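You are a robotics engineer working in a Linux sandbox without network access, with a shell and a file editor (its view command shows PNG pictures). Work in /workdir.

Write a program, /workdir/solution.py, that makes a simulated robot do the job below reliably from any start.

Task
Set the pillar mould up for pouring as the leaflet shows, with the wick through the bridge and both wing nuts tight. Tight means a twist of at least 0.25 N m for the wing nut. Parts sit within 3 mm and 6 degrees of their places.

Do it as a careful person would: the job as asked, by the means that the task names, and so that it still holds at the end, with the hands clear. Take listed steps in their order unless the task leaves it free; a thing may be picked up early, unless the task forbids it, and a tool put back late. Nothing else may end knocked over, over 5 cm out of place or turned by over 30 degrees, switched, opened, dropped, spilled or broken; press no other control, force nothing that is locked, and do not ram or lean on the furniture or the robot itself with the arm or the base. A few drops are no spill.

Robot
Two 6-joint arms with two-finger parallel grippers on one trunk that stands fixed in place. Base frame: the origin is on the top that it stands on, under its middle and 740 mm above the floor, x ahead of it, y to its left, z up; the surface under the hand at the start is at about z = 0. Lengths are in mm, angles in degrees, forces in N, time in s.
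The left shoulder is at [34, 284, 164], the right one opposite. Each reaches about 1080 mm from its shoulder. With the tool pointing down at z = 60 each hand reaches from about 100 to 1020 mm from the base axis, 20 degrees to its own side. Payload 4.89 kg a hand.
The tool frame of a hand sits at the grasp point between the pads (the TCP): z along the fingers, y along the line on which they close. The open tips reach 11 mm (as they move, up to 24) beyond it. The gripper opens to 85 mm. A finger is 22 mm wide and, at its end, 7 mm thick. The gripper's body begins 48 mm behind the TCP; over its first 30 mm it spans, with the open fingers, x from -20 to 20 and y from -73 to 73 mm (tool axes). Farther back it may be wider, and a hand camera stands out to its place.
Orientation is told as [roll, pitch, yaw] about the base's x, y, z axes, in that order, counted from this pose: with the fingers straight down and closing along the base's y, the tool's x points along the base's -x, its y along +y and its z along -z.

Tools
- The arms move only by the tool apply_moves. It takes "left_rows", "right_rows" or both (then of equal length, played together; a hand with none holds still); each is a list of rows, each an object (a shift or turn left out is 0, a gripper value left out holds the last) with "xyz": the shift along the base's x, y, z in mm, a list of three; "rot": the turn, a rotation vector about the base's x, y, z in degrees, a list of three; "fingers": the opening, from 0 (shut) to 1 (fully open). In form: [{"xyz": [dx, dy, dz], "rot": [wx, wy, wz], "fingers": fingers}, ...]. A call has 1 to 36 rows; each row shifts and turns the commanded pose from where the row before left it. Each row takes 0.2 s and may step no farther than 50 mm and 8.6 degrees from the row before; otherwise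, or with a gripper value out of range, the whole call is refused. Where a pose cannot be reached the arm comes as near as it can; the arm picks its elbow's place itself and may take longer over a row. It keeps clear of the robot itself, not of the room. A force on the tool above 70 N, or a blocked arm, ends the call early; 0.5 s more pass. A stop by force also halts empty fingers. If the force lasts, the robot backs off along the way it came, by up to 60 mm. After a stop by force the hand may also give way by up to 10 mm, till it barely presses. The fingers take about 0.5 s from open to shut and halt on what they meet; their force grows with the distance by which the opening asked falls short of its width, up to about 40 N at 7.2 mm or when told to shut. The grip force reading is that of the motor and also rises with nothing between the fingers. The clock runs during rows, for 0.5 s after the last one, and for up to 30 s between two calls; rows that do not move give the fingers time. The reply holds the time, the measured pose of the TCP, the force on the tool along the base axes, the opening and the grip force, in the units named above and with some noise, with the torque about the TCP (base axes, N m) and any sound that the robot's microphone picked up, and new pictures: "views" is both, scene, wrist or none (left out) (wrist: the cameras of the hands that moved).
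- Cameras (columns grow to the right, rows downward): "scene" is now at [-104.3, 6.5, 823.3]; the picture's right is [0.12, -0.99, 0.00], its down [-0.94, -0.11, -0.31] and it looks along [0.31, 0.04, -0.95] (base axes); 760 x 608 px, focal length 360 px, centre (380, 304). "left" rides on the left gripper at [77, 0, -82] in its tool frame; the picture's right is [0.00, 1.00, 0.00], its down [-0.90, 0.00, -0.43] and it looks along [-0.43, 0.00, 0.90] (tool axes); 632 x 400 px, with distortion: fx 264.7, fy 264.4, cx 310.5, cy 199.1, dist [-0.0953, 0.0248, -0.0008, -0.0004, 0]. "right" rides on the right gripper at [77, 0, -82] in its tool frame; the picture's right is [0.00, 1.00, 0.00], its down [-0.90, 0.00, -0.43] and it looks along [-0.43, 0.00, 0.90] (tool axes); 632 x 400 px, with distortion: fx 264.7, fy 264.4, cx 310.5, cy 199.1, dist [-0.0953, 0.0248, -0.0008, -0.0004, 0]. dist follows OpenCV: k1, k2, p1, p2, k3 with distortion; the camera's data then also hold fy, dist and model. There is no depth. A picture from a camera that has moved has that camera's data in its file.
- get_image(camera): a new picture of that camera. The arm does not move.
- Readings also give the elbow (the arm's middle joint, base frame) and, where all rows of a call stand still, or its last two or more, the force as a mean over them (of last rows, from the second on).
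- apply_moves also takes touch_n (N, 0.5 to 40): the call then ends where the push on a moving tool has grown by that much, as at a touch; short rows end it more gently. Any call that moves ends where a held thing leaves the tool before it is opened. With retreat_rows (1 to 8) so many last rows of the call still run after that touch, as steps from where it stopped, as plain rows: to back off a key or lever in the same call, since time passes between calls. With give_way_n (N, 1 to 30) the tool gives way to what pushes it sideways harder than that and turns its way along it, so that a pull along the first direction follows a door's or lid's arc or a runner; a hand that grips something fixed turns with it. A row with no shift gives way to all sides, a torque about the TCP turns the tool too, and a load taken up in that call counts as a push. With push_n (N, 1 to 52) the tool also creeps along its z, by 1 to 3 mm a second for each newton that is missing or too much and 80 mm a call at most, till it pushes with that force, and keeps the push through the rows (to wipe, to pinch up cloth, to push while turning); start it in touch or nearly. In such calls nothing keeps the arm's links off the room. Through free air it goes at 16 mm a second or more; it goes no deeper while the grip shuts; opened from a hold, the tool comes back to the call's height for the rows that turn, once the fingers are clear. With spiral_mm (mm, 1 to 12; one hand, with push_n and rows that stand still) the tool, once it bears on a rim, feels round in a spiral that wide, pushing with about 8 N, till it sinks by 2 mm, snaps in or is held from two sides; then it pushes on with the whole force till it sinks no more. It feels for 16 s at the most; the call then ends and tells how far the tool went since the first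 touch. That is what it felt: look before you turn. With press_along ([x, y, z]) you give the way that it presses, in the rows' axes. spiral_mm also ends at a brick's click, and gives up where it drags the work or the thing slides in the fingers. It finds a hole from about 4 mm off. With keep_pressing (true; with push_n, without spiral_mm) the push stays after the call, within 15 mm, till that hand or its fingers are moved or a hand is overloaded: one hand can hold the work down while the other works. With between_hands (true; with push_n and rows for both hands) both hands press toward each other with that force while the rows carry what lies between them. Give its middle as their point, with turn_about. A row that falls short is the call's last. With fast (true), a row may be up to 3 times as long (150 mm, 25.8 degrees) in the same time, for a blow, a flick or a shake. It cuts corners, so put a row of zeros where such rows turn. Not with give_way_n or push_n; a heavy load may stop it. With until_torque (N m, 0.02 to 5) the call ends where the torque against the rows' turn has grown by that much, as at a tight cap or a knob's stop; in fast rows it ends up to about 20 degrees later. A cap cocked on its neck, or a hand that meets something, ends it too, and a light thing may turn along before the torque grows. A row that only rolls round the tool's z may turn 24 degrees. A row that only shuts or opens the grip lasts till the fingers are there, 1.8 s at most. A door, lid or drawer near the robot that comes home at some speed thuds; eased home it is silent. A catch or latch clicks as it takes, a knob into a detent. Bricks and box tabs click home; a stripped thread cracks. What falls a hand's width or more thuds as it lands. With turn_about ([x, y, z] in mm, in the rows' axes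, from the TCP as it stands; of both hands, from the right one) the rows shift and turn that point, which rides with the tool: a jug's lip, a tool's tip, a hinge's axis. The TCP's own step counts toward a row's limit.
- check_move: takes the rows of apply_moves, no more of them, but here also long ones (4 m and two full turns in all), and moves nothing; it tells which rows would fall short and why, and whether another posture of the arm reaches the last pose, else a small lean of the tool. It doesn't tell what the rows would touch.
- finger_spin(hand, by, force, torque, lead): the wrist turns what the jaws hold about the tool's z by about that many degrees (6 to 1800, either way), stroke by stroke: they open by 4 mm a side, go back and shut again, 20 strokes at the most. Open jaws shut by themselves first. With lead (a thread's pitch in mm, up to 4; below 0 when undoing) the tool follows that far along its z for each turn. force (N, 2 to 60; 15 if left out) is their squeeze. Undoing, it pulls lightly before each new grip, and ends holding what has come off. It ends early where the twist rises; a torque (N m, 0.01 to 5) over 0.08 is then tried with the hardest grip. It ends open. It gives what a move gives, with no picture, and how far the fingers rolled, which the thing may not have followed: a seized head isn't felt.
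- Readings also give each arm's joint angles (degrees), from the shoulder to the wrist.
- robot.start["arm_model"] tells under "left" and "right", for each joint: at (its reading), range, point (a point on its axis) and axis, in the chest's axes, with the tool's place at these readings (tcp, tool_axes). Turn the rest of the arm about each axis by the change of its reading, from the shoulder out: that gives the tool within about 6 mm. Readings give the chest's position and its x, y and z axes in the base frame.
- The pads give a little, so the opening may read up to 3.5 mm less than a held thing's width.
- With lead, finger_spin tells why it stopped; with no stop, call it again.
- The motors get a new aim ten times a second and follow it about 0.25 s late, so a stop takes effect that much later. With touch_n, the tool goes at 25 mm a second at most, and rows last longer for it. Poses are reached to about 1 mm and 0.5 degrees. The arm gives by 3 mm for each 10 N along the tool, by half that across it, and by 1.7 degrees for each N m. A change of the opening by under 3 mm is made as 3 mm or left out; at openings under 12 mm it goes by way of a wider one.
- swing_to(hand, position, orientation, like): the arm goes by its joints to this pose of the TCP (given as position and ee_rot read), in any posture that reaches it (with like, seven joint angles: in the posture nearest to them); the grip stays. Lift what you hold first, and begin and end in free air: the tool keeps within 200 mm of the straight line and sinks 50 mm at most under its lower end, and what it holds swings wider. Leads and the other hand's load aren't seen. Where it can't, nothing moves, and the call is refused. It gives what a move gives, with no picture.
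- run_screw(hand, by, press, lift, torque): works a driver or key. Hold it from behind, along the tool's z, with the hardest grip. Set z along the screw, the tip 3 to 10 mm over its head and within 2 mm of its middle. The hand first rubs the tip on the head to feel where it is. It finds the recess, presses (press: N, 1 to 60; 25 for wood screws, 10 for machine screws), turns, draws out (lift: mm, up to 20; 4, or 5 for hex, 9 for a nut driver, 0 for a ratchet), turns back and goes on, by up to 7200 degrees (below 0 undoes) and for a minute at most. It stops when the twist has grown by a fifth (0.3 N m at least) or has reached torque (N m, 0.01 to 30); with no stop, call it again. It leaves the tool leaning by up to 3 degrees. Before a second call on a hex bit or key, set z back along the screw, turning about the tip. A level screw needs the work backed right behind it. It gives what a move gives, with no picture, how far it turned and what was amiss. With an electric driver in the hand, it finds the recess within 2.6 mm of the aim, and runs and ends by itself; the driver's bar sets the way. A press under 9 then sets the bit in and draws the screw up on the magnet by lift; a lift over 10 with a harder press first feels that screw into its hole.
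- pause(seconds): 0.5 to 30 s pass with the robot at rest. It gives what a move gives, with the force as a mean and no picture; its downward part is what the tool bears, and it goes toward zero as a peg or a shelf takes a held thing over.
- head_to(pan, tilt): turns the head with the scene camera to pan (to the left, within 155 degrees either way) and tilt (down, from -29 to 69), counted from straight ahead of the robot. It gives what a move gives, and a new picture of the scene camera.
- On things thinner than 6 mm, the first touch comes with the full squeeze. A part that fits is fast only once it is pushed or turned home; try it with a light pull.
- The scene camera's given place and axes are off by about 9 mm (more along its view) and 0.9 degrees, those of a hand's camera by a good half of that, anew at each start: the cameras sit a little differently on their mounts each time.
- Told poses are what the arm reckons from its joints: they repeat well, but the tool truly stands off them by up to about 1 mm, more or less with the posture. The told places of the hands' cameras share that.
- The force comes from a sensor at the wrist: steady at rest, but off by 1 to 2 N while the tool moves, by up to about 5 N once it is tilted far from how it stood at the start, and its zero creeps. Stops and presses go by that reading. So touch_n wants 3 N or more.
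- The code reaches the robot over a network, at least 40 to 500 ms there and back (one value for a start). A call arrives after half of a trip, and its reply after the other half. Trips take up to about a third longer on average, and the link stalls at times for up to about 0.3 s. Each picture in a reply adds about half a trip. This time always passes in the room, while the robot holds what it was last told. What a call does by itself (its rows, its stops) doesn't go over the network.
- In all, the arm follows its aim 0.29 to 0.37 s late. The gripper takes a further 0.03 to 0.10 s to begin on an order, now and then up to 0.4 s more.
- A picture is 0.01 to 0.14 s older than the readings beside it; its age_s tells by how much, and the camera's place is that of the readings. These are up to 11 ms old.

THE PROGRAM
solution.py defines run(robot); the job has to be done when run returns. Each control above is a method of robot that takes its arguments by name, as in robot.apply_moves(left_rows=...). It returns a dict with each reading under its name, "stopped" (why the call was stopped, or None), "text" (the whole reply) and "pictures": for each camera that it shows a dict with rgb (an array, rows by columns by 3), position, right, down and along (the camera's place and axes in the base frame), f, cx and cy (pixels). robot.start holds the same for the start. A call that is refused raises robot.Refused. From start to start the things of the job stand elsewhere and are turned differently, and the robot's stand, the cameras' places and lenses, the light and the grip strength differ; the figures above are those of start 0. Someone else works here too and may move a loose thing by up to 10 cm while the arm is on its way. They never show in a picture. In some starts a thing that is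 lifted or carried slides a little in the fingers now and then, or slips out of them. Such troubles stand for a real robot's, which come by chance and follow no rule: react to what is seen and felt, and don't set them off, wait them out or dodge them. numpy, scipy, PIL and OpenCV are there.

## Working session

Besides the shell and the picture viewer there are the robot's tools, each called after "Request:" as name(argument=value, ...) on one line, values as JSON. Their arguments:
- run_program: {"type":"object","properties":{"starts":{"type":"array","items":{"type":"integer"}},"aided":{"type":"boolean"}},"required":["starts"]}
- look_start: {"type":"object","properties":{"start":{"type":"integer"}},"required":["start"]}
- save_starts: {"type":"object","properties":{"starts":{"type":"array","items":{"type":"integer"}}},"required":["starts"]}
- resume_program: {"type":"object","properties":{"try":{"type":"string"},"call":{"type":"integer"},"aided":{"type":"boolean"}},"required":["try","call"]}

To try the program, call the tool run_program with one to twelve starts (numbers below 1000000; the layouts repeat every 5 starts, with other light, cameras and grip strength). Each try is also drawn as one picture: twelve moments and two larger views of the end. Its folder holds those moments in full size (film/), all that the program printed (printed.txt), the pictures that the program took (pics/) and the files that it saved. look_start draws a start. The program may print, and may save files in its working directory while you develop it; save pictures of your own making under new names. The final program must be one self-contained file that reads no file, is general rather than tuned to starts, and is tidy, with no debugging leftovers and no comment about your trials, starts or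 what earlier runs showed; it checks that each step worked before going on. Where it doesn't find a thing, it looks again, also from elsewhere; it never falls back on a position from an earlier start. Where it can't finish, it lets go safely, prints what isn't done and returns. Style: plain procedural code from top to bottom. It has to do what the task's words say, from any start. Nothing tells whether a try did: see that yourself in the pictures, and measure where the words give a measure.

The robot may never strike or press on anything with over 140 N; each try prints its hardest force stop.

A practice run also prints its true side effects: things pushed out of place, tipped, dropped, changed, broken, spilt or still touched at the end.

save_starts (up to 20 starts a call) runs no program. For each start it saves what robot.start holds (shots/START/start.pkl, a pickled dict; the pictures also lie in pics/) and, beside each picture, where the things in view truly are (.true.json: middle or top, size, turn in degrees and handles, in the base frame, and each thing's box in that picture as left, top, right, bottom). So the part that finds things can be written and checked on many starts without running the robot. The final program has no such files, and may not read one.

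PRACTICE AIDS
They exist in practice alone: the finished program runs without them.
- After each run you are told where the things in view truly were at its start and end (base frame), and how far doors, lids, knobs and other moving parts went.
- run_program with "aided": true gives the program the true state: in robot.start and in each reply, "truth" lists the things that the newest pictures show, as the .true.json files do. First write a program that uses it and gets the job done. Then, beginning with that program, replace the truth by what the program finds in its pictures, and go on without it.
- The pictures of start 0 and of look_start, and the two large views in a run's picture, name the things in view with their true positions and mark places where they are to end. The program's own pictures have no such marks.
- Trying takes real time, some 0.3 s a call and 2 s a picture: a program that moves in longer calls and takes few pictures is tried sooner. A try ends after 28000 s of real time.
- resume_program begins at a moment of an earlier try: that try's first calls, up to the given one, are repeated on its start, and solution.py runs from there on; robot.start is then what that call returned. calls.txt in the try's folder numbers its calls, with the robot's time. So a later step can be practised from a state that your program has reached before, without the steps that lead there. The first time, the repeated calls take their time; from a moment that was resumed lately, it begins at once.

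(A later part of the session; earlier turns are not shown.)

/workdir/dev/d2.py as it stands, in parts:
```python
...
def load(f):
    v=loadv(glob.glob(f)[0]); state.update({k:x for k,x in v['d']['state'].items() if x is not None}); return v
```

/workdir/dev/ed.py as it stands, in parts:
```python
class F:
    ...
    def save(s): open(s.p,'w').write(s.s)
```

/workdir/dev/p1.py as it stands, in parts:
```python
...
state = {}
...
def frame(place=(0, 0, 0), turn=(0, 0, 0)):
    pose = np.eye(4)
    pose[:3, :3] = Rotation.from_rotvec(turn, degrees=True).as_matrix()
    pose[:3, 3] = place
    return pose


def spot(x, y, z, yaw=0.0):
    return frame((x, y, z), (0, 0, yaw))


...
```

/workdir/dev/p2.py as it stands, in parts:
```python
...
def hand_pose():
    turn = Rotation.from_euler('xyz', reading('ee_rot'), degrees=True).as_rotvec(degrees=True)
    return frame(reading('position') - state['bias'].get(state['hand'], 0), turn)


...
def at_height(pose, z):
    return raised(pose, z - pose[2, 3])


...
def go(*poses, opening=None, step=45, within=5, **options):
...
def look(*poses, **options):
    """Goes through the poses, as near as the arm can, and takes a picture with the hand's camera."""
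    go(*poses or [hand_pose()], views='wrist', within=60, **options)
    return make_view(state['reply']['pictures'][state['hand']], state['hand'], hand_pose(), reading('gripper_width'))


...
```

Request:
run_program(starts=[9,14,15,16,17,18,19,20,21,22,23,24], aided=true)

```text
start 9: the program ran to its end; ended at 904 s after 372 calls; force stops 0; side effects: none; picture: runs/030_start9/film.png
truly, at the start (base frame, mm): mould stand middle [143.0, 19.0, 71.0], turned -90.0 degrees; pink mould seal middle [151.0, 292.0, 23.0], turned -103.0 degrees; long wick middle [132.0, 210.0, 66.0], turned -103.0 degrees; mould shell middle [246.0, 277.0, 57.0], turned -103.0 degrees; mould shell middle [226.0, 191.0, 57.0], turned -103.0 degrees; orange clamp band middle [91.0, -157.0, 20.0], turned -74.0 degrees; blue pouring collar middle [116.0, -246.0, 23.0], turned -74.0 degrees; wick bridge middle [186.0, -178.0, 24.0], turned -74.0 degrees; wing nut middle [23.0, -183.0, 22.0], turned -74.0 degrees; pillar mould leaflet middle [462.0, 125.0, 133.0], turned -81.0 degrees
truly, at the end (base frame, mm): mould stand middle [143.0, 19.0, 71.0], turned -90.0 degrees; pink mould seal middle [142.0, 20.0, 24.0], turned -142.0 degrees; long wick middle [142.0, 20.0, 84.0], turned -144.0 degrees; mould shell middle [129.0, 20.0, 62.0], turned 90.0 degrees; mould shell middle [157.0, 20.0, 62.0], turned -89.0 degrees; orange clamp band middle [143.0, 20.0, 69.0], turned -42.0 degrees; blue pouring collar middle [143.0, 20.0, 110.0], turned -44.0 degrees; wick bridge middle [143.0, 19.0, 125.0], turned -90.0 degrees; wing nut middle [143.0, -37.0, 139.0], turned 26.0 degrees; wing nut middle [143.0, 75.0, 139.0], turned 30.0 degrees; pillar mould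 leaflet middle [462.0, 125.0, 133.0], turned -81.0 degrees; shell board middle [193.0, 244.0, 7.0], turned -103.0 degrees
nut: the arm was stopped on its way: stopped in row 15 (left hand): the held thing left the tool; the commanded pose is now the measured one
The mould is set up and both wing nuts are tight.

start 14: the program ran to its end; ended at 907 s after 375 calls; force stops 0; side effects: none; picture: runs/030_start14/film.png
truly, at the start (base frame, mm): mould stand middle [143.0, 19.0, 71.0], turned -90.0 degrees; pink mould seal middle [151.0, 292.0, 23.0], turned -103.0 degrees; long wick middle [132.0, 210.0, 66.0], turned -103.0 degrees; mould shell middle [246.0, 277.0, 57.0], turned -103.0 degrees; mould shell middle [226.0, 191.0, 57.0], turned -103.0 degrees; orange clamp band middle [91.0, -157.0, 20.0], turned -74.0 degrees; blue pouring collar middle [116.0, -246.0, 23.0], turned -74.0 degrees; wick bridge middle [186.0, -178.0, 24.0], turned -74.0 degrees; wing nut middle [23.0, -183.0, 22.0], turned -74.0 degrees; pillar mould leaflet middle [462.0, 125.0, 133.0], turned -81.0 degrees
truly, at the end (base frame, mm): mould stand middle [142.0, 20.0, 71.0], turned -90.0 degrees; pink mould seal middle [142.0, 20.0, 24.0], turned 164.0 degrees; long wick middle [142.0, 20.0, 84.0], turned -144.0 degrees; mould shell middle [129.0, 20.0, 62.0], turned 89.0 degrees; mould shell middle [156.0, 20.0, 62.0], turned -91.0 degrees; orange clamp band middle [143.0, 20.0, 69.0], turned -46.0 degrees; blue pouring collar middle [143.0, 20.0, 110.0], turned -44.0 degrees; wick bridge middle [143.0, 20.0, 125.0], turned -90.0 degrees; wing nut middle [142.0, -36.0, 139.0], turned 29.0 degrees; wing nut middle [142.0, 76.0, 139.0], turned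 19.0 degrees; pillar mould leaflet middle [462.0, 125.0, 133.0], turned -81.0 degrees; shell board middle [193.0, 244.0, 7.0], turned -103.0 degrees
seal: it is not where it was seen
The mould is set up and both wing nuts are tight.

start 15: the program ran to its end; ended at 900 s after 366 calls; force stops 0; side effects: none; picture: runs/030_start15/film.png
truly, at the start (base frame, mm): mould stand middle [188.0, 30.0, 71.0], turned -85.0 degrees; pink mould seal middle [113.0, 287.0, 23.0], turned -86.0 degrees; long wick middle [119.0, 203.0, 66.0], turned -86.0 degrees; mould shell middle [208.0, 300.0, 57.0], turned -86.0 degrees; mould shell middle [215.0, 212.0, 57.0], turned -86.0 degrees; orange clamp band middle [103.0, -167.0, 20.0], turned -83.0 degrees; blue pouring collar middle [113.0, -259.0, 23.0], turned -83.0 degrees; wick bridge middle [193.0, -203.0, 24.0], turned -83.0 degrees; wing nut middle [32.0, -182.0, 22.0], turned -83.0 degrees; wing nut middle [41.0, -261.0, 22.0], turned -83.0 degrees; pillar mould leaflet middle [441.0, 61.0, 133.0], turned -101.0 degrees
truly, at the end (base frame, mm): mould stand middle [188.0, 32.0, 71.0], turned -85.0 degrees; pink mould seal middle [187.0, 32.0, 24.0], turned 178.0 degrees; long wick middle [188.0, 32.0, 84.0], turned -120.0 degrees; mould shell middle [174.0, 31.0, 62.0], turned 95.0 degrees; mould shell middle [201.0, 33.0, 62.0], turned -85.0 degrees; orange clamp band middle [188.0, 32.0, 69.0], turned -48.0 degrees; blue pouring collar middle [188.0, 32.0, 110.0], turned -78.0 degrees; wick bridge middle [188.0, 32.0, 125.0], turned -85.0 degrees; wing nut middle [193.0, -24.0, 139.0], turned 27.0 degrees; wing nut middle [183.0, 88.0, 139.0], turned 30.0 degrees; pillar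 mould leaflet middle [441.0, 61.0, 133.0], turned -101.0 degrees; shell board middle [168.0, 253.0, 7.0], turned -86.0 degrees
The mould is set up and both wing nuts are tight.

start 16: the program ran to its end; ended at 814 s after 368 calls; force stops 0; side effects: none; picture: runs/030_start16/film.png
truly, at the start (base frame, mm): mould stand middle [201.0, 7.0, 71.0], turned -57.0 degrees; pink mould seal middle [175.0, 294.0, 23.0], turned -110.0 degrees; long wick middle [147.0, 215.0, 66.0], turned -110.0 degrees; mould shell middle [267.0, 267.0, 57.0], turned -110.0 degrees; mould shell middle [237.0, 184.0, 57.0], turned -110.0 degrees; orange clamp band middle [105.0, -184.0, 20.0], turned -84.0 degrees; blue pouring collar middle [115.0, -276.0, 23.0], turned -84.0 degrees; wick bridge middle [195.0, -221.0, 24.0], turned -84.0 degrees; wing nut middle [34.0, -198.0, 22.0], turned -84.0 degrees; pillar mould leaflet middle [483.0, 58.0, 133.0], turned -88.0 degrees
truly, at the end (base frame, mm): mould stand middle [201.0, 8.0, 71.0], turned -57.0 degrees; pink mould seal middle [201.0, 8.0, 24.0], turned -147.0 degrees; long wick middle [202.0, 8.0, 84.0], turned -119.0 degrees; mould shell middle [190.0, 1.0, 62.0], turned 123.0 degrees; mould shell middle [213.0, 16.0, 62.0], turned -57.0 degrees; orange clamp band middle [202.0, 8.0, 69.0], turned -22.0 degrees; blue pouring collar middle [202.0, 8.0, 110.0], turned -51.0 degrees; wick bridge middle [202.0, 8.0, 125.0], turned -57.0 degrees; wing nut middle [232.0, -39.0, 139.0], turned 29.0 degrees; wing nut middle [171.0, 55.0, 139.0], turned 27.0 degrees; pillar mould leaflet middle [483.0, 58.0, 133.0], turned -88.0 degrees; shell board middle [211.0, 241.0, 7.0], turned -110.0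 degrees
The mould is set up and both wing nuts are tight.

start 17: the program ran to its end; ended at 858 s after 400 calls; force stops 0; side effects: none; picture: runs/030_start17/film.png
truly, at the start (base frame, mm): mould stand middle [148.0, 25.0, 71.0], turned -90.0 degrees; pink mould seal middle [89.0, 267.0, 23.0], turned -81.0 degrees; long wick middle [102.0, 184.0, 66.0], turned -81.0 degrees; mould shell middle [183.0, 287.0, 57.0], turned -81.0 degrees; mould shell middle [196.0, 200.0, 57.0], turned -81.0 degrees; orange clamp band middle [99.0, -139.0, 20.0], turned -87.0 degrees; blue pouring collar middle [104.0, -231.0, 23.0], turned -87.0 degrees; wick bridge middle [188.0, -180.0, 24.0], turned -87.0 degrees; wing nut middle [28.0, -149.0, 22.0], turned -87.0 degrees; wing nut middle [32.0, -229.0, 22.0], turned -87.0 degrees; pillar mould leaflet middle [482.0, -74.0, 133.0], turned -82.0 degrees
truly, at the end (base frame, mm): mould stand middle [148.0, 26.0, 71.0], turned -89.0 degrees; pink mould seal middle [148.0, 26.0, 24.0], turned -68.0 degrees; long wick middle [148.0, 26.0, 85.0], turned -120.0 degrees; mould shell middle [134.0, 26.0, 62.0], turned 91.0 degrees; mould shell middle [162.0, 26.0, 62.0], turned -91.0 degrees; orange clamp band middle [148.0, 26.0, 69.0], turned -132.0 degrees; blue pouring collar middle [148.0, 26.0, 110.0], turned -131.0 degrees; wick bridge middle [148.0, 25.0, 125.0], turned -89.0 degrees; wing nut middle [149.0, -30.0, 139.0], turned 25.0 degrees; wing nut middle [147.0, 82.0, 139.0], turned 29.0 degrees; pillar mould leaflet middle [482.0, -74.0, 133.0], turned -82.0 degrees; shell board middle [146.0, 237.0, 7.0], turned -81.0 degrees
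seal: it is not where it was seen
The mould is set up and both wing nuts are tight.

start 18: the program crashed; ended at 1 s after 1 calls; force stops 1, the hardest at 70 N; side effects: none; picture: runs/030_start18/film.png
truly, at the start (base frame, mm): mould stand middle [152.0, 19.0, 71.0], turned -88.0 degrees; pink mould seal middle [162.0, 298.0, 23.0], turned -100.0 degrees; long wick middle [147.0, 216.0, 66.0], turned -100.0 degrees; mould shell middle [258.0, 287.0, 57.0], turned -100.0 degrees; mould shell middle [242.0, 200.0, 57.0], turned -100.0 degrees; orange clamp band middle [169.0, -139.0, 20.0], turned -100.0 degrees; blue pouring collar middle [154.0, -230.0, 23.0], turned -100.0 degrees; wick bridge middle [246.0, -199.0, 24.0], turned -100.0 degrees; wing nut middle [97.0, -133.0, 22.0], turned -100.0 degrees; wing nut middle [84.0, -212.0, 22.0], turned -100.0 degrees; pillar mould leaflet middle [476.0, 30.0, 133.0], turned -101.0 degrees
truly, at the end (base frame, mm): mould stand middle [152.0, 19.0, 71.0], turned -88.0 degrees; pink mould seal middle [162.0, 298.0, 23.0], turned -100.0 degrees; long wick middle [147.0, 216.0, 66.0], turned -100.0 degrees; mould shell middle [258.0, 287.0, 57.0], turned -100.0 degrees; mould shell middle [242.0, 200.0, 57.0], turned -100.0 degrees; orange clamp band middle [169.0, -139.0, 20.0], turned -100.0 degrees; blue pouring collar middle [154.0, -230.0, 23.0], turned -100.0 degrees; wick bridge middle [246.0, -199.0, 24.0], turned -100.0 degrees; wing nut middle [97.0, -133.0, 22.0], turned -100.0 degrees; wing nut middle [84.0, -212.0, 22.0], turned -100.0 degrees; pillar mould leaflet middle [476.0, 30.0, 133.0], turned -101.0 degrees
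Traceback (most recent call last):
  File "solution.py", line 829, in run
    go(at_height(hand_pose(), 400))
    ~~^^^^^^^^^^^^^^^^^^^^^^^^^^^^^
  File "solution.py", line 450, in go
    raise RuntimeError('the arm was stopped on its way: ' + state['reply']['stopped'])
RuntimeError: the arm was stopped on its way: stopped in row 3 (left hand): the force on the tool passed its limit at 70 N (the readings are from after the stop); the commanded pose is now the measured one

start 19: the program ran to its end; ended at 498 s after 97 calls; force stops 0; side effects: none; picture: runs/030_start19/film.png
truly, at the start (base frame, mm): mould stand middle [143.0, 19.0, 71.0], turned -90.0 degrees; pink mould seal middle [151.0, 292.0, 23.0], turned -103.0 degrees; long wick middle [132.0, 210.0, 66.0], turned -103.0 degrees; mould shell middle [246.0, 277.0, 57.0], turned -103.0 degrees; mould shell middle [226.0, 191.0, 57.0], turned -103.0 degrees; orange clamp band middle [91.0, -157.0, 20.0], turned -74.0 degrees; blue pouring collar middle [116.0, -246.0, 23.0], turned -74.0 degrees; wick bridge middle [186.0, -178.0, 24.0], turned -74.0 degrees; wing nut middle [23.0, -183.0, 22.0], turned -74.0 degrees; wing nut middle [46.0, -260.0, 22.0], turned -74.0 degrees; pillar mould leaflet middle [462.0, 125.0, 133.0], turned -81.0 degrees; room door lever middle [563.0, 711.0, 281.0], turned to -0.0 degrees (shut 0.0, open 40.0)
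truly, at the end (base frame, mm): mould stand middle [143.0, 19.0, 71.0], turned -90.0 degrees; pink mould seal middle [139.0, -6.0, 46.0], turned -164.0 degrees; long wick middle [132.0, 210.0, 66.0], turned -103.0 degrees; mould shell middle [246.0, 277.0, 57.0], turned -103.0 degrees; mould shell middle [226.0, 191.0, 57.0], turned -103.0 degrees; orange clamp band middle [91.0, -157.0, 20.0], turned -74.0 degrees; blue pouring collar middle [116.0, -246.0, 23.0], turned -74.0 degrees; wick bridge middle [186.0, -178.0, 24.0], turned -74.0 degrees; wing nut middle [23.0, -183.0, 22.0], turned -74.0 degrees; wing nut middle [46.0, -260.0, 22.0], turned -74.0 degrees; pillar mould leaflet middle [462.0, 125.0, 133.0], turned -81.0 degrees; shell board middle [193.0, 244.0, 7.0], turned -103.0 degrees; collar board middle [111.0, -199.0, 11.0], turned -74.0 degrees
truly, parts that move: room door lever turns from 0 (shut) to 40 (open) degrees: -0 at the start, -0 to -0 on the way, -0 at the end
seal: the arm was stopped on its way: stopped in row 18 (right hand): the held thing left the tool; the commanded pose is now the measured one
seal: it was not found standing anywhere
seal: it was not found standing anywhere
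seal: it was not found standing anywhere
Not done: seal, wick, shell, shell, band, collar, bridge, nut, nut

start 20: the program ran to its end; ended at 909 s after 373 calls; force stops 0; side effects: none; picture: runs/030_start20/film.png
truly, at the start (base frame, mm): mould stand middle [188.0, 30.0, 71.0], turned -85.0 degrees; pink mould seal middle [113.0, 287.0, 23.0], turned -86.0 degrees; long wick middle [119.0, 203.0, 66.0], turned -86.0 degrees; mould shell middle [208.0, 300.0, 57.0], turned -86.0 degrees; mould shell middle [215.0, 212.0, 57.0], turned -86.0 degrees; orange clamp band middle [103.0, -167.0, 20.0], turned -83.0 degrees; wick bridge middle [193.0, -203.0, 24.0], turned -83.0 degrees; wing nut middle [32.0, -182.0, 22.0], turned -83.0 degrees; pillar mould leaflet middle [441.0, 61.0, 133.0], turned -101.0 degrees; room door lever middle [563.0, 711.0, 281.0], turned to -0.0 degrees (shut 0.0, open 40.0)
truly, at the end (base frame, mm): mould stand middle [188.0, 31.0, 71.0], turned -84.0 degrees; pink mould seal middle [188.0, 31.0, 24.0], turned 178.0 degrees; long wick middle [188.0, 31.0, 84.0], turned -106.0 degrees; mould shell middle [174.0, 29.0, 62.0], turned 96.0 degrees; mould shell middle [201.0, 32.0, 62.0], turned -84.0 degrees; orange clamp band middle [187.0, 31.0, 69.0], turned -50.0 degrees; blue pouring collar middle [187.0, 31.0, 110.0], turned -43.0 degrees; wick bridge middle [187.0, 31.0, 125.0], turned -84.0 degrees; wing nut middle [193.0, -25.0, 139.0], turned 26.0 degrees; wing nut middle [182.0, 87.0, 139.0], turned 26.0 degrees; pillar mould leaflet middle [441.0, 61.0, 133.0], turned -101.0 degrees; shell board middle [168.0, 253.0, 7.0], turned -86.0 degrees
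truly, parts that move: room door lever turns from 0 (shut) to 40 (open) degrees: -0 at the start, -0 to -0 on the way, -0 at the end
The mould is set up and both wing nuts are tight.

start 21: the program ran to its end; ended at 803 s after 359 calls; force stops 0; side effects: none; picture: runs/030_start21/film.png
truly, at the start (base frame, mm): mould stand middle [201.0, 7.0, 71.0], turned -57.0 degrees; pink mould seal middle [175.0, 294.0, 23.0], turned -110.0 degrees; long wick middle [147.0, 215.0, 66.0], turned -110.0 degrees; mould shell middle [267.0, 267.0, 57.0], turned -110.0 degrees; mould shell middle [237.0, 184.0, 57.0], turned -110.0 degrees; orange clamp band middle [105.0, -184.0, 20.0], turned -84.0 degrees; blue pouring collar middle [115.0, -276.0, 23.0], turned -84.0 degrees; wick bridge middle [195.0, -221.0, 24.0], turned -84.0 degrees; wing nut middle [34.0, -198.0, 22.0], turned -84.0 degrees; pillar mould leaflet middle [483.0, 58.0, 133.0], turned -88.0 degrees; shell board middle [211.0, 240.0, 7.0], turned -110.0 degrees
truly, at the end (base frame, mm): mould stand middle [202.0, 8.0, 71.0], turned -58.0 degrees; pink mould seal middle [201.0, 9.0, 24.0], turned -120.0 degrees; long wick middle [201.0, 8.0, 84.0], turned -119.0 degrees; mould shell middle [190.0, 2.0, 62.0], turned 122.0 degrees; mould shell middle [213.0, 16.0, 62.0], turned -58.0 degrees; orange clamp band middle [202.0, 9.0, 69.0], turned -22.0 degrees; blue pouring collar middle [202.0, 9.0, 110.0], turned -51.0 degrees; wick bridge middle [202.0, 8.0, 125.0], turned -58.0 degrees; wing nut middle [231.0, -39.0, 139.0], turned 26.0 degrees; wing nut middle [172.0, 56.0, 139.0], turned 29.0 degrees; pillar mould leaflet middle [483.0, 58.0, 133.0], turned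 -88.0 degrees; shell board middle [211.0, 240.0, 7.0], turned -110.0 degrees
The mould is set up and both wing nuts are tight.

start 22: the program ran to its end; ended at 825 s after 399 calls; force stops 0; side effects: none; picture: runs/030_start22/film.png
truly, at the start (base frame, mm): mould stand middle [148.0, 25.0, 71.0], turned -90.0 degrees; pink mould seal middle [89.0, 267.0, 23.0], turned -81.0 degrees; long wick middle [102.0, 184.0, 66.0], turned -81.0 degrees; mould shell middle [183.0, 287.0, 57.0], turned -81.0 degrees; mould shell middle [196.0, 200.0, 57.0], turned -81.0 degrees; orange clamp band middle [99.0, -139.0, 20.0], turned -87.0 degrees; blue pouring collar middle [104.0, -231.0, 23.0], turned -87.0 degrees; wick bridge middle [188.0, -180.0, 24.0], turned -87.0 degrees; wing nut middle [28.0, -149.0, 22.0], turned -87.0 degrees; wing nut middle [32.0, -229.0, 22.0], turned -87.0 degrees; pillar mould leaflet middle [482.0, -74.0, 133.0], turned -82.0 degrees; room door lever middle [563.0, 711.0, 281.0], turned to -0.0 degrees (shut 0.0, open 40.0)
truly, at the end (base frame, mm): mould stand middle [147.0, 26.0, 71.0], turned -90.0 degrees; pink mould seal middle [147.0, 26.0, 24.0], turned -92.0 degrees; long wick middle [147.0, 26.0, 84.0], turned -121.0 degrees; mould shell middle [133.0, 26.0, 62.0], turned 91.0 degrees; mould shell middle [160.0, 27.0, 62.0], turned -89.0 degrees; orange clamp band middle [146.0, 26.0, 69.0], turned -133.0 degrees; blue pouring collar middle [147.0, 26.0, 110.0], turned -131.0 degrees; wick bridge middle [147.0, 25.0, 125.0], turned -90.0 degrees; wing nut middle [147.0, -30.0, 139.0], turned 28.0 degrees; wing nut middle [147.0, 82.0, 139.0], turned 31.0 degrees; pillar mould leaflet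 middle [482.0, -74.0, 133.0], turned -82.0 degrees; shell board middle [146.0, 237.0, 7.0], turned -81.0 degrees
truly, parts that move: room door lever turns from 0 (shut) to 40 (open) degrees: -0 at the start, -0 to -0 on the way, -0 at the end
The mould is set up and both wing nuts are tight.

start 23: the program ran to its end; ended at 884 s after 365 calls; force stops 0; side effects: none; picture: runs/030_start23/film.png
truly, at the start (base frame, mm): mould stand middle [152.0, 19.0, 71.0], turned -88.0 degrees; pink mould seal middle [162.0, 298.0, 23.0], turned -100.0 degrees; long wick middle [147.0, 216.0, 66.0], turned -100.0 degrees; mould shell middle [258.0, 287.0, 57.0], turned -100.0 degrees; mould shell middle [242.0, 200.0, 57.0], turned -100.0 degrees; orange clamp band middle [169.0, -139.0, 20.0], turned -100.0 degrees; blue pouring collar middle [154.0, -230.0, 23.0], turned -100.0 degrees; wing nut middle [97.0, -133.0, 22.0], turned -100.0 degrees; wing nut middle [84.0, -212.0, 22.0], turned -100.0 degrees; pillar mould leaflet middle [476.0, 30.0, 133.0], turned -101.0 degrees; room door lever middle [563.0, 711.0, 281.0], turned to -0.0 degrees (shut 0.0, open 40.0); collar board middle [170.0, -186.0, 11.0], turned -100.0 degrees
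truly, at the end (base frame, mm): mould stand middle [152.0, 20.0, 71.0], turned -88.0 degrees; pink mould seal middle [152.0, 19.0, 24.0], turned 176.0 degrees; long wick middle [152.0, 20.0, 84.0], turned -140.0 degrees; mould shell middle [138.0, 19.0, 62.0], turned 92.0 degrees; mould shell middle [166.0, 20.0, 62.0], turned -88.0 degrees; orange clamp band middle [152.0, 19.0, 69.0], turned -68.0 degrees; blue pouring collar middle [151.0, 19.0, 110.0], turned -128.0 degrees; wick bridge middle [151.0, 20.0, 125.0], turned -88.0 degrees; wing nut middle [154.0, -36.0, 139.0], turned 30.0 degrees; wing nut middle [150.0, 76.0, 139.0], turned 26.0 degrees; pillar mould leaflet middle [476.0, 30.0, 133.0], turned -101.0 degrees; shell board middle [207.0, 252.0, 7.0], turned -100.0 degrees
truly, parts that move: room door lever turns from 0 (shut) to 40 (open) degrees: -0 at the start, -0 to -0 on the way, -0 at the end
The mould is set up and both wing nuts are tight.

start 24: the program ran to its end; ended at 524 s after 128 calls; force stops 0; side effects: none; picture: runs/030_start24/film.png
truly, at the start (base frame, mm): mould stand middle [143.0, 19.0, 71.0], turned -90.0 degrees; pink mould seal middle [151.0, 292.0, 23.0], turned -103.0 degrees; long wick middle [132.0, 210.0, 66.0], turned -103.0 degrees; mould shell middle [246.0, 277.0, 57.0], turned -103.0 degrees; mould shell middle [226.0, 191.0, 57.0], turned -103.0 degrees; orange clamp band middle [91.0, -157.0, 20.0], turned -74.0 degrees; blue pouring collar middle [116.0, -246.0, 23.0], turned -74.0 degrees; wick bridge middle [186.0, -178.0, 24.0], turned -74.0 degrees; wing nut middle [23.0, -183.0, 22.0], turned -74.0 degrees; pillar mould leaflet middle [462.0, 125.0, 133.0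], turned -81.0 degrees; shell board middle [193.0, 244.0, 7.0], turned -103.0 degrees
truly, at the end (base frame, mm): mould stand middle [143.0, 19.0, 71.0], turned -90.0 degrees; pink mould seal middle [143.0, 19.0, 25.0], turned -144.0 degrees; long wick middle [147.0, 137.0, 19.0], turned -173.0 degrees; mould shell middle [246.0, 277.0, 57.0], turned -103.0 degrees; mould shell middle [226.0, 191.0, 57.0], turned -103.0 degrees; orange clamp band middle [91.0, -157.0, 20.0], turned -74.0 degrees; blue pouring collar middle [116.0, -246.0, 23.0], turned -74.0 degrees; wick bridge middle [186.0, -178.0, 24.0], turned -74.0 degrees; wing nut middle [23.0, -183.0, 22.0], turned -74.0 degrees; wing nut middle [46.0, -260.0, 22.0], turned -74.0 degrees; pillar mould leaflet middle [462.0, 125.0, 133.0], turned -81.0 degrees; shell board middle [193.0, 244.0, 7.0], turned -103.0 degrees; collar board middle [111.0, -199.0, 11.0], turned -74.0 degrees
wick: the arm was stopped on its way: stopped in row 7 (right hand): the held thing left the tool; the commanded pose is now the measured one
wick: it was not found standing anywhere
wick: it was not found standing anywhere
wick: it was not found standing anywhere
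Not done: wick, shell, shell, band, collar, bridge, nut, nut
```

```bash
cd /workdir; cat runs/030_start18/calls.txt | cut -c1-400; cat runs/030_start18/log.txt; python - <<'E'
import pickle,glob
for s in range(20):
    d=pickle.load(open(f'shots/{s}/start.pkl','rb'))
    print(s,d['left_position'],d['left_ee_rot'],d['left_elbow'],d['right_position'],d['right_ee_rot'])
E
```

```text
1 1.1 s apply_moves
   go 4 stopped in row 3 (left hand): the force on the tool passed its limit a [589.4 302.  291.9] yaw 0 F [-0.4  0.  -2.4] Tz -0.04 w 85.2 
0 [526.1, 195.3, 307.8] [0.0, 0.0, 0.0] [68.0, 411.0, 589.1] [519.9, -210.3, 267.7] [0.0, 0.0, 0.0]
1 [572.5, 219.1, 351.5] [0.0, 0.0, 0.1] [101.1, 408.1, 586.9] [570.4, -277.7, 341.7] [0.0, 0.0, 0.0]
2 [512.7, 227.7, 337.5] [-0.1, 0.0, 0.0] [40.1, 415.1, 589.2] [530.9, -181.2, 357.8] [0.0, 0.0, 0.0]
3 [467.6, 309.7, 275.4] [0.0, 0.0, 0.0] [-26.0, 407.9, 580.1] [536.3, -166.6, 331.0] [0.0, 0.1, 0.0]
4 [506.9, 238.5, 350.7] [0.0, 0.0, -0.1] [30.9, 416.1, 587.8] [536.1, -165.6, 341.1] [0.0, 0.0, 0.0]
5 [536.8, 261.4, 355.4] [-0.1, 0.0, 0.1] [52.1, 413.0, 589.1] [558.2, -209.2, 272.1] [0.0, 0.0, 0.1]
6 [440.8, 176.0, 273.5] [-0.1, 0.0, 0.0] [6.0, 428.0, 586.1] [493.4, -267.4, 295.6] [0.1, 0.0, 0.0]
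7 [506.6, 241.0, 294.9] [0.0, 0.0, 0.0] [33.0, 416.1, 587.8] [543.6, -139.7, 295.6] [0.0, 0.0, 0.0]
8 [479.2, 291.3, 268.3] [0.0, 0.0, 0.0] [-7.0, 412.1, 584.0] [517.4, -218.1, 263.2] [0.0, 0.0, 0.0]
9 [560.5, 211.3, 284.5] [0.0, 0.1, 0.1] [96.9, 407.0, 586.9] [521.7, -207.2, 266.2] [0.0, 0.0, 0.0]
10 [526.1, 194.1, 319.8] [0.0, 0.0, 0.0] [67.8, 411.1, 589.0] [513.3, -226.7, 344.4] [0.0, 0.0, 0.0]
11 [541.6, 143.9, 306.2] [0.0, 0.0, 0.0] [105.2, 399.9, 586.2] [555.7, -328.8, 252.3] [0.0, -0.1, 0.1]
12 [581.0, 289.8, 311.9] [0.0, 0.0, 0.0] [90.0, 413.0, 588.0] [513.3, -227.8, 323.4] [0.0, 0.0, -0.1]
13 [503.8, 246.1, 341.7] [0.0, 0.0, 0.0] [25.3, 415.9, 588.1] [534.6, -169.9, 273.0] [0.0, 0.0, 0.0]
14 [526.4, 193.6, 321.9] [0.0, 0.0, 0.0] [68.1, 411.0, 589.3] [515.5, -223.2, 251.4] [0.1, -0.1, -0.2]
15 [522.2, 204.0, 353.7] [0.0, 0.0, -0.1] [59.0, 412.8, 588.9] [532.6, -175.8, 270.5] [0.0, 0.0, 0.0]
16 [531.1, 182.8, 323.6] [0.0, -0.1, 0.1] [77.1, 409.0, 589.1] [552.2, -222.1, 335.1] [0.0, 0.1, 0.0]
17 [519.2, 212.1, 348.3] [0.0, 0.0, 0.0] [52.8, 414.1, 588.9] [531.4, -180.4, 288.4] [0.0, 0.0, 0.0]
18 [591.3, 301.4, 274.7] [0.0, 0.0, 0.0] [102.0, 414.0, 586.8] [523.0, -202.5, 305.9] [0.0, -0.1, 0.0]
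19 [582.0, 265.0, 265.1] [0.0, -0.1, 0.0] [104.0, 410.9, 587.0] [535.6, -167.8, 355.1] [0.0, 0.0, -0.1]
```

View /workdir/runs/030_start18/film.png

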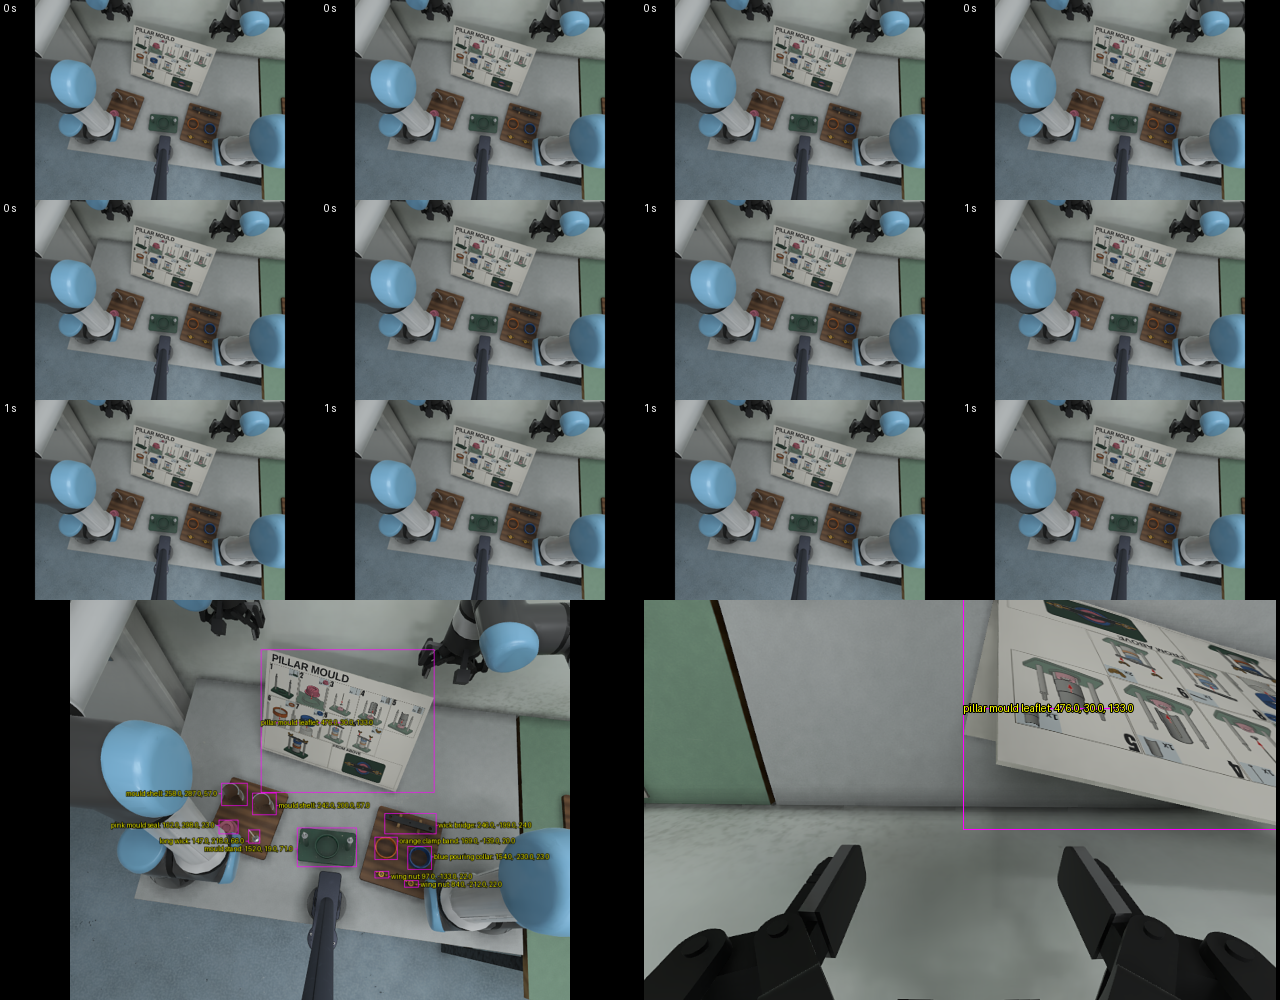

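```bash
cd /workdir; cat > solution.py <<'E'
from PIL import Image
def run(robot):
    for i,(p,t) in enumerate(((25,25),(-15,25))):
        r=robot.head_to(pan=p,tilt=t)
        Image.fromarray(r['pictures']['scene']['rgb']).save(f'head{i}.png')
    print(robot.start['left_joint angles'] if 'left_joint angles' in robot.start else list(robot.start))
    print(robot.start['arm_model']['left'])
E
grep -B12 -A3 "left the tool" runs/030_start19/log.txt runs/030_start24/log.txt runs/030_start9/log.txt | cut -c1-230 | sed 's/runs.030_//'
```

```text
start19/log.txt-   fit find wick q 0.78 [132.7 210.6  12. ] moved [-1.3  0.6  0. ] [0. 0. 0.] err [0.7 0.6 0. ] yaw -77 tilt 0
start19/log.txt-   fit find wick q 0.71 [132.2 212.3   0. ] moved [-0.3  0.8  0. ] [0. 0. 0.] err [  0.2   2.3 -12. ] yaw -77 tilt 0
start19/log.txt-   PLAN seal yaw 135 lean [0. 0. 0.] gap 20
start19/log.txt-LOOK 013_seal_pick t 79.2 [106.4 281.2 175.7] yaw 135 w 58.0
start19/log.txt-LOOK 014_seal_pick t 81.8 [151.2 291.6  80.5] yaw 135 w 58.0
start19/log.txt-   fit <genexpr> seal q 0.84 [151.6 291.5  12. ] moved [-0.2 -0.   0. ] [0. 0. 0.] err [ 0.6 -0.5  0. ] yaw -77 tilt 0
start19/log.txt-   fit <genexpr> seal q 0.37 [150.6 294.7   0. ] moved [-1.2  0.2  0. ] [0. 0. 0.] err [ -0.4   2.7 -12. ] yaw -77 tilt 0
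start19/log.txt-   fit refit seal q 0.85 [151.5 291.5  12. ] moved [-0.1  0.   0. ] [0. 0. 0.] err [ 0.5 -0.5  0. ] yaw -77 tilt 0
start19/log.txt-LOOK 015_seal_pick t 85.9 [151.3 291.8  45. ] yaw 135 w 58.0
start19/log.txt-   fit refit seal q 0.69 [151.5 291.5  12. ] moved [-0.  0.  0.] [0. 0. 0.] err [ 0.5 -0.5  0. ] yaw -77 tilt 0
start19/log.txt-   grip 3 ok [151.4 291.1  45.5] yaw 135 F [ 0.7 -0.4  2.7] Tz -0.01 w 40.8 
start19/log.txt-LOOK 016_seal_pick t 93.8 [151.4 291.2  45.5] yaw 135 w 40.8
start19/log.txt:   go 23 stopped in row 18 (right hand): the held thing left the tool; the comm [142.9  18.6 279.9] yaw 47 F [0.3 0.1 0.4] Tz -0.02 w 38.0 
start19/log.txt:TROUBLE seal RuntimeError('the arm was stopped on its way: stopped in row 18 (right hand): the held thing left the tool; the commanded pose is now the measured one')
start19/log.txt-===== seal
start19/log.txt-LOOK 017_seal_survey t 104.5 [149.4 229.8 289.7] yaw 90 w 85.2
start19/log.txt-   fit find shell q 0.81 [213.2 193.5  12. ] moved [-0.3 -0.1  0. ] [ 0.  0. 13.] err [ 0.5 -0.6  0. ] yaw 16 tilt 0
--
start24/log.txt-   fit find wick q 0.80 [132.  210.3  12. ] moved [-0.5  0.3  0. ] [0. 0. 0.] err [0.  0.3 0. ] yaw -77 tilt 0
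start24/log.txt-   fit find wick q 0.77 [131.4 212.1   0. ] moved [-1.1  0.6  0. ] [0. 0. 0.] err [ -0.6   2.1 -12. ] yaw -77 tilt 0
start24/log.txt-   PLAN wick yaw 90 lean [0. 0. 0.] gap 32
start24/log.txt-LOOK 023_wick_pick t 136.0 [ 91.5 235.2 209.2] yaw 90 w 29.5
start24/log.txt-LOOK 024_wick_pick t 138.3 [133.  210.7 154.1] yaw 90 w 29.5
start24/log.txt-   fit <genexpr> wick q 0.81 [132.3 210.2  12. ] moved [ 0.2 -0.1  0. ] [0. 0. 0.] err [0.3 0.2 0. ] yaw -77 tilt 0
start24/log.txt-   fit <genexpr> wick q 0.61 [132.2 210.1   0. ] moved [-1.3 -1.7  0. ] [0. 0. 0.] err [  0.2   0.1 -12. ] yaw -77 tilt 0
start24/log.txt-   fit refit wick q 0.82 [132.2 210.6  12. ] moved [-0.   0.4  0. ] [0. 0. 0.] err [0.2 0.6 0. ] yaw -77 tilt 0
start24/log.txt-LOOK 025_wick_pick t 142.2 [132.6 210.2 118.6] yaw 90 w 29.5
start24/log.txt-   fit refit wick q 0.89 [132.5 210.7  12. ] moved [0.3 0.1 0. ] [0. 0. 0.] err [0.5 0.7 0. ] yaw -77 tilt 0
start24/log.txt-   grip 3 ok [132.4 211.2 118.3] yaw 90 F [0.1 0.3 0.3] Tz 0.01 w 2.8 
start24/log.txt-LOOK 026_wick_pick t 149.2 [132.4 211.2 118.3] yaw 90 w 2.8
start24/log.txt:   go 14 stopped in row 7 (right hand): the held thing left the tool; the comma [138.3 124.3 280. ] yaw 71 F [-0.3  0.4 -0.1] Tz 0.01 w 0.0 
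start24/log.txt:TROUBLE wick RuntimeError('the arm was stopped on its way: stopped in row 7 (right hand): the held thing left the tool; the commanded pose is now the measured one')
start24/log.txt-===== wick
start24/log.txt-LOOK 027_wick_survey t 156.8 [149.5 229.7 289.9] yaw 90 w 85.2
start24/log.txt-   fit find shell q 0.83 [212.5 194.   12. ] moved [0.4 0.6 0. ] [ 0.   0.  -1.3] err [-0.2 -0.1  0. ] yaw 2 tilt 0
--
start9/log.txt-   fit find nut q 0.61 [  42.5 -261.8    0. ] moved [ 1.2 -0.4  0. ] [ 0.   0.  -4.2] err [ -3.5  -1.8 -12. ] yaw -0 tilt 0
start9/log.txt-   PLAN nut yaw -74 lean [0. 0. 0.] gap 105
start9/log.txt-LOOK 079_nut_pick t 702.2 [  91.9 -271.6  174.9] yaw -74 w 36.0
start9/log.txt-LOOK 080_nut_pick t 705.1 [  45.9 -257.9   72.9] yaw -70 w 36.0
start9/log.txt-   fit <genexpr> nut q 0.59 [  46.7 -258.    12. ] moved [0.  0.4 0. ] [ 0.   0.  -4.3] err [0.7 1.  0. ] yaw -0 tilt 0
start9/log.txt-   fit <genexpr> nut q 0.31 [  44.6 -262.3    0. ] moved [1.5 0.8 0. ] [ 0.   0.  -2.2] err [ -1.4  -3.3 -12. ] yaw 2 tilt 0
start9/log.txt-   fit refit nut q 0.69 [  46.9 -257.8   12. ] moved [-0.2  0.2  0. ] [0. 0. 1.] err [0.9 1.2 0. ] yaw 1 tilt 0
start9/log.txt-LOOK 081_nut_pick t 709.6 [  46.7 -257.9   38.2] yaw -74 w 36.0
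start9/log.txt-   fit refit nut q 0.57 [  47.1 -257.9   12. ] moved [0.2 0.1 0. ] [0.  0.  0.1] err [1.1 1.1 0. ] yaw 1 tilt 0
start9/log.txt-   grip 3 ok [  47.1 -258.7   37.3] yaw -73 F [-0.2 -0.4  0.3] Tz -0.01 w 16.0 
start9/log.txt-LOOK 082_nut_pick t 718.4 [  47.1 -258.7   37.3] yaw -73 w 16.0
start9/log.txt-   fit pick nut q 0.38 [  46.9 -258.4   12. ] moved [ 0.4 -0.2 -0. ] [-0.   0.  -0.5] err [ 0.9  0.6 -0. ] yaw 0 tilt 0
start9/log.txt:   go 30 stopped in row 15 (left hand): the held thing left the tool; the comma [  92.5 -101.5  279.7] yaw -9 F [-0.3  0.2  0. ] Tz -0.01 w 0.0 
start9/log.txt:TROUBLE nut RuntimeError('the arm was stopped on its way: stopped in row 15 (left hand): the held thing left the tool; the commanded pose is now the measured one')
start9/log.txt-===== nut
start9/log.txt-LOOK 083_nut_survey t 730.3 [ 150.4 -230.4  289.9] yaw -90 w 85.2
start9/log.txt-   fit find nut q 0.45 [  84.1 -129.6   12. ] moved [-1.3 -1.5  0. ] [ 0.   0.  -5.7] err [1.1 1.4 0. ] yaw -1 tilt 0
```

Request:
run_program(starts=[18], aided=true)

```text
start 18: the program crashed; ended at 0 s after 1 calls; force stops 0; side effects: none; picture: runs/031_start18/film.png
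truly, at the start (base frame, mm): mould stand middle [152.0, 19.0, 71.0], turned -88.0 degrees; pink mould seal middle [162.0, 298.0, 23.0], turned -100.0 degrees; long wick middle [147.0, 216.0, 66.0], turned -100.0 degrees; mould shell middle [258.0, 287.0, 57.0], turned -100.0 degrees; mould shell middle [242.0, 200.0, 57.0], turned -100.0 degrees; orange clamp band middle [169.0, -139.0, 20.0], turned -100.0 degrees; blue pouring collar middle [154.0, -230.0, 23.0], turned -100.0 degrees; wick bridge middle [246.0, -199.0, 24.0], turned -100.0 degrees; wing nut middle [97.0, -133.0, 22.0], turned -100.0 degrees; wing nut middle [84.0, -212.0, 22.0], turned -100.0 degrees; pillar mould leaflet middle [476.0, 30.0, 133.0], turned -101.0 degrees
truly, at the end (base frame, mm): mould stand middle [152.0, 19.0, 71.0], turned -88.0 degrees; pink mould seal middle [162.0, 298.0, 23.0], turned -100.0 degrees; long wick middle [147.0, 216.0, 66.0], turned -100.0 degrees; mould shell middle [258.0, 287.0, 57.0], turned -100.0 degrees; mould shell middle [242.0, 200.0, 57.0], turned -100.0 degrees; orange clamp band middle [169.0, -139.0, 20.0], turned -100.0 degrees; blue pouring collar middle [154.0, -230.0, 23.0], turned -100.0 degrees; wick bridge middle [246.0, -199.0, 24.0], turned -100.0 degrees; wing nut middle [97.0, -133.0, 22.0], turned -100.0 degrees; wing nut middle [84.0, -212.0, 22.0], turned -100.0 degrees; pillar mould leaflet middle [476.0, 30.0, 133.0], turned -101.0 degrees
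Traceback (most recent call last):
  File "solution.py", line 4, in run
    r=robot.head_to(pan=p,tilt=t)
Refused: no such method
```

```bash
cd /workdir; cat dev/p1.py dev/p2.py > solution.py; cat >> solution.py <<'E'
from PIL import Image
def run(robot):
    state.update(robot=robot, reply=robot.start, bias={}, eye={}, white={}, mounted=[], taken=None, hand='right')
    go(at_height(hand_pose(), 400), spot(400,-150,420))
    for i,(yaw,pitch) in enumerate(((55,50),(0,55))):
        pose = spot(400,-150,420,yaw) @ frame(turn=(0,-pitch,0))
        look(pose)
        Image.fromarray(state['reply']['pictures']['right']['rgb']).save(f'wall{i}.png')
        print(state['reply']['pictures']['right']['position'], state['reply']['pictures']['right']['along'])
E
```

```text
(no output)
```

Request:
run_program(starts=[18], aided=true)

```text
start 18: the program ran to its end; ended at 9 s after 3 calls; force stops 0; side effects: none; picture: runs/032_start18/film.png
truly, at the start (base frame, mm): mould stand middle [152.0, 19.0, 71.0], turned -88.0 degrees; pink mould seal middle [162.0, 298.0, 23.0], turned -100.0 degrees; long wick middle [147.0, 216.0, 66.0], turned -100.0 degrees; mould shell middle [258.0, 287.0, 57.0], turned -100.0 degrees; mould shell middle [242.0, 200.0, 57.0], turned -100.0 degrees; orange clamp band middle [169.0, -139.0, 20.0], turned -100.0 degrees; blue pouring collar middle [154.0, -230.0, 23.0], turned -100.0 degrees; wick bridge middle [246.0, -199.0, 24.0], turned -100.0 degrees; wing nut middle [97.0, -133.0, 22.0], turned -100.0 degrees; wing nut middle [84.0, -212.0, 22.0], turned -100.0 degrees; pillar mould leaflet middle [476.0, 30.0, 133.0], turned -101.0 degrees
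truly, at the end (base frame, mm): mould stand middle [152.0, 19.0, 71.0], turned -88.0 degrees; pink mould seal middle [162.0, 298.0, 23.0], turned -100.0 degrees; long wick middle [147.0, 216.0, 66.0], turned -100.0 degrees; mould shell middle [258.0, 287.0, 57.0], turned -100.0 degrees; mould shell middle [242.0, 200.0, 57.0], turned -100.0 degrees; orange clamp band middle [169.0, -139.0, 20.0], turned -100.0 degrees; blue pouring collar middle [154.0, -230.0, 23.0], turned -100.0 degrees; wick bridge middle [246.0, -199.0, 24.0], turned -100.0 degrees; wing nut middle [97.0, -133.0, 22.0], turned -100.0 degrees; wing nut middle [84.0, -212.0, 22.0], turned -100.0 degrees; pillar mould leaflet middle [476.0, 30.0, 133.0], turned -101.0 degrees
truly, parts that move: room door lever turns from 0 (shut) to 40 (open) degrees: -0 at the start, -0 to -0 on the way, -0 at the end
[ 334.9 -242.   412.3] [ 0.5566  0.7913 -0.2529]
[ 289.1 -150.2  404.3] [ 0.9867  0.0014 -0.1627]
```

```bash
cd /workdir; python -c "
import cv2,numpy as np
a=[cv2.imread(f'runs/032_start18/wall{i}.png') for i in (0,1)]
cv2.imwrite('tmp/m.png',np.hstack(a))"
```

```text
(no output)
```

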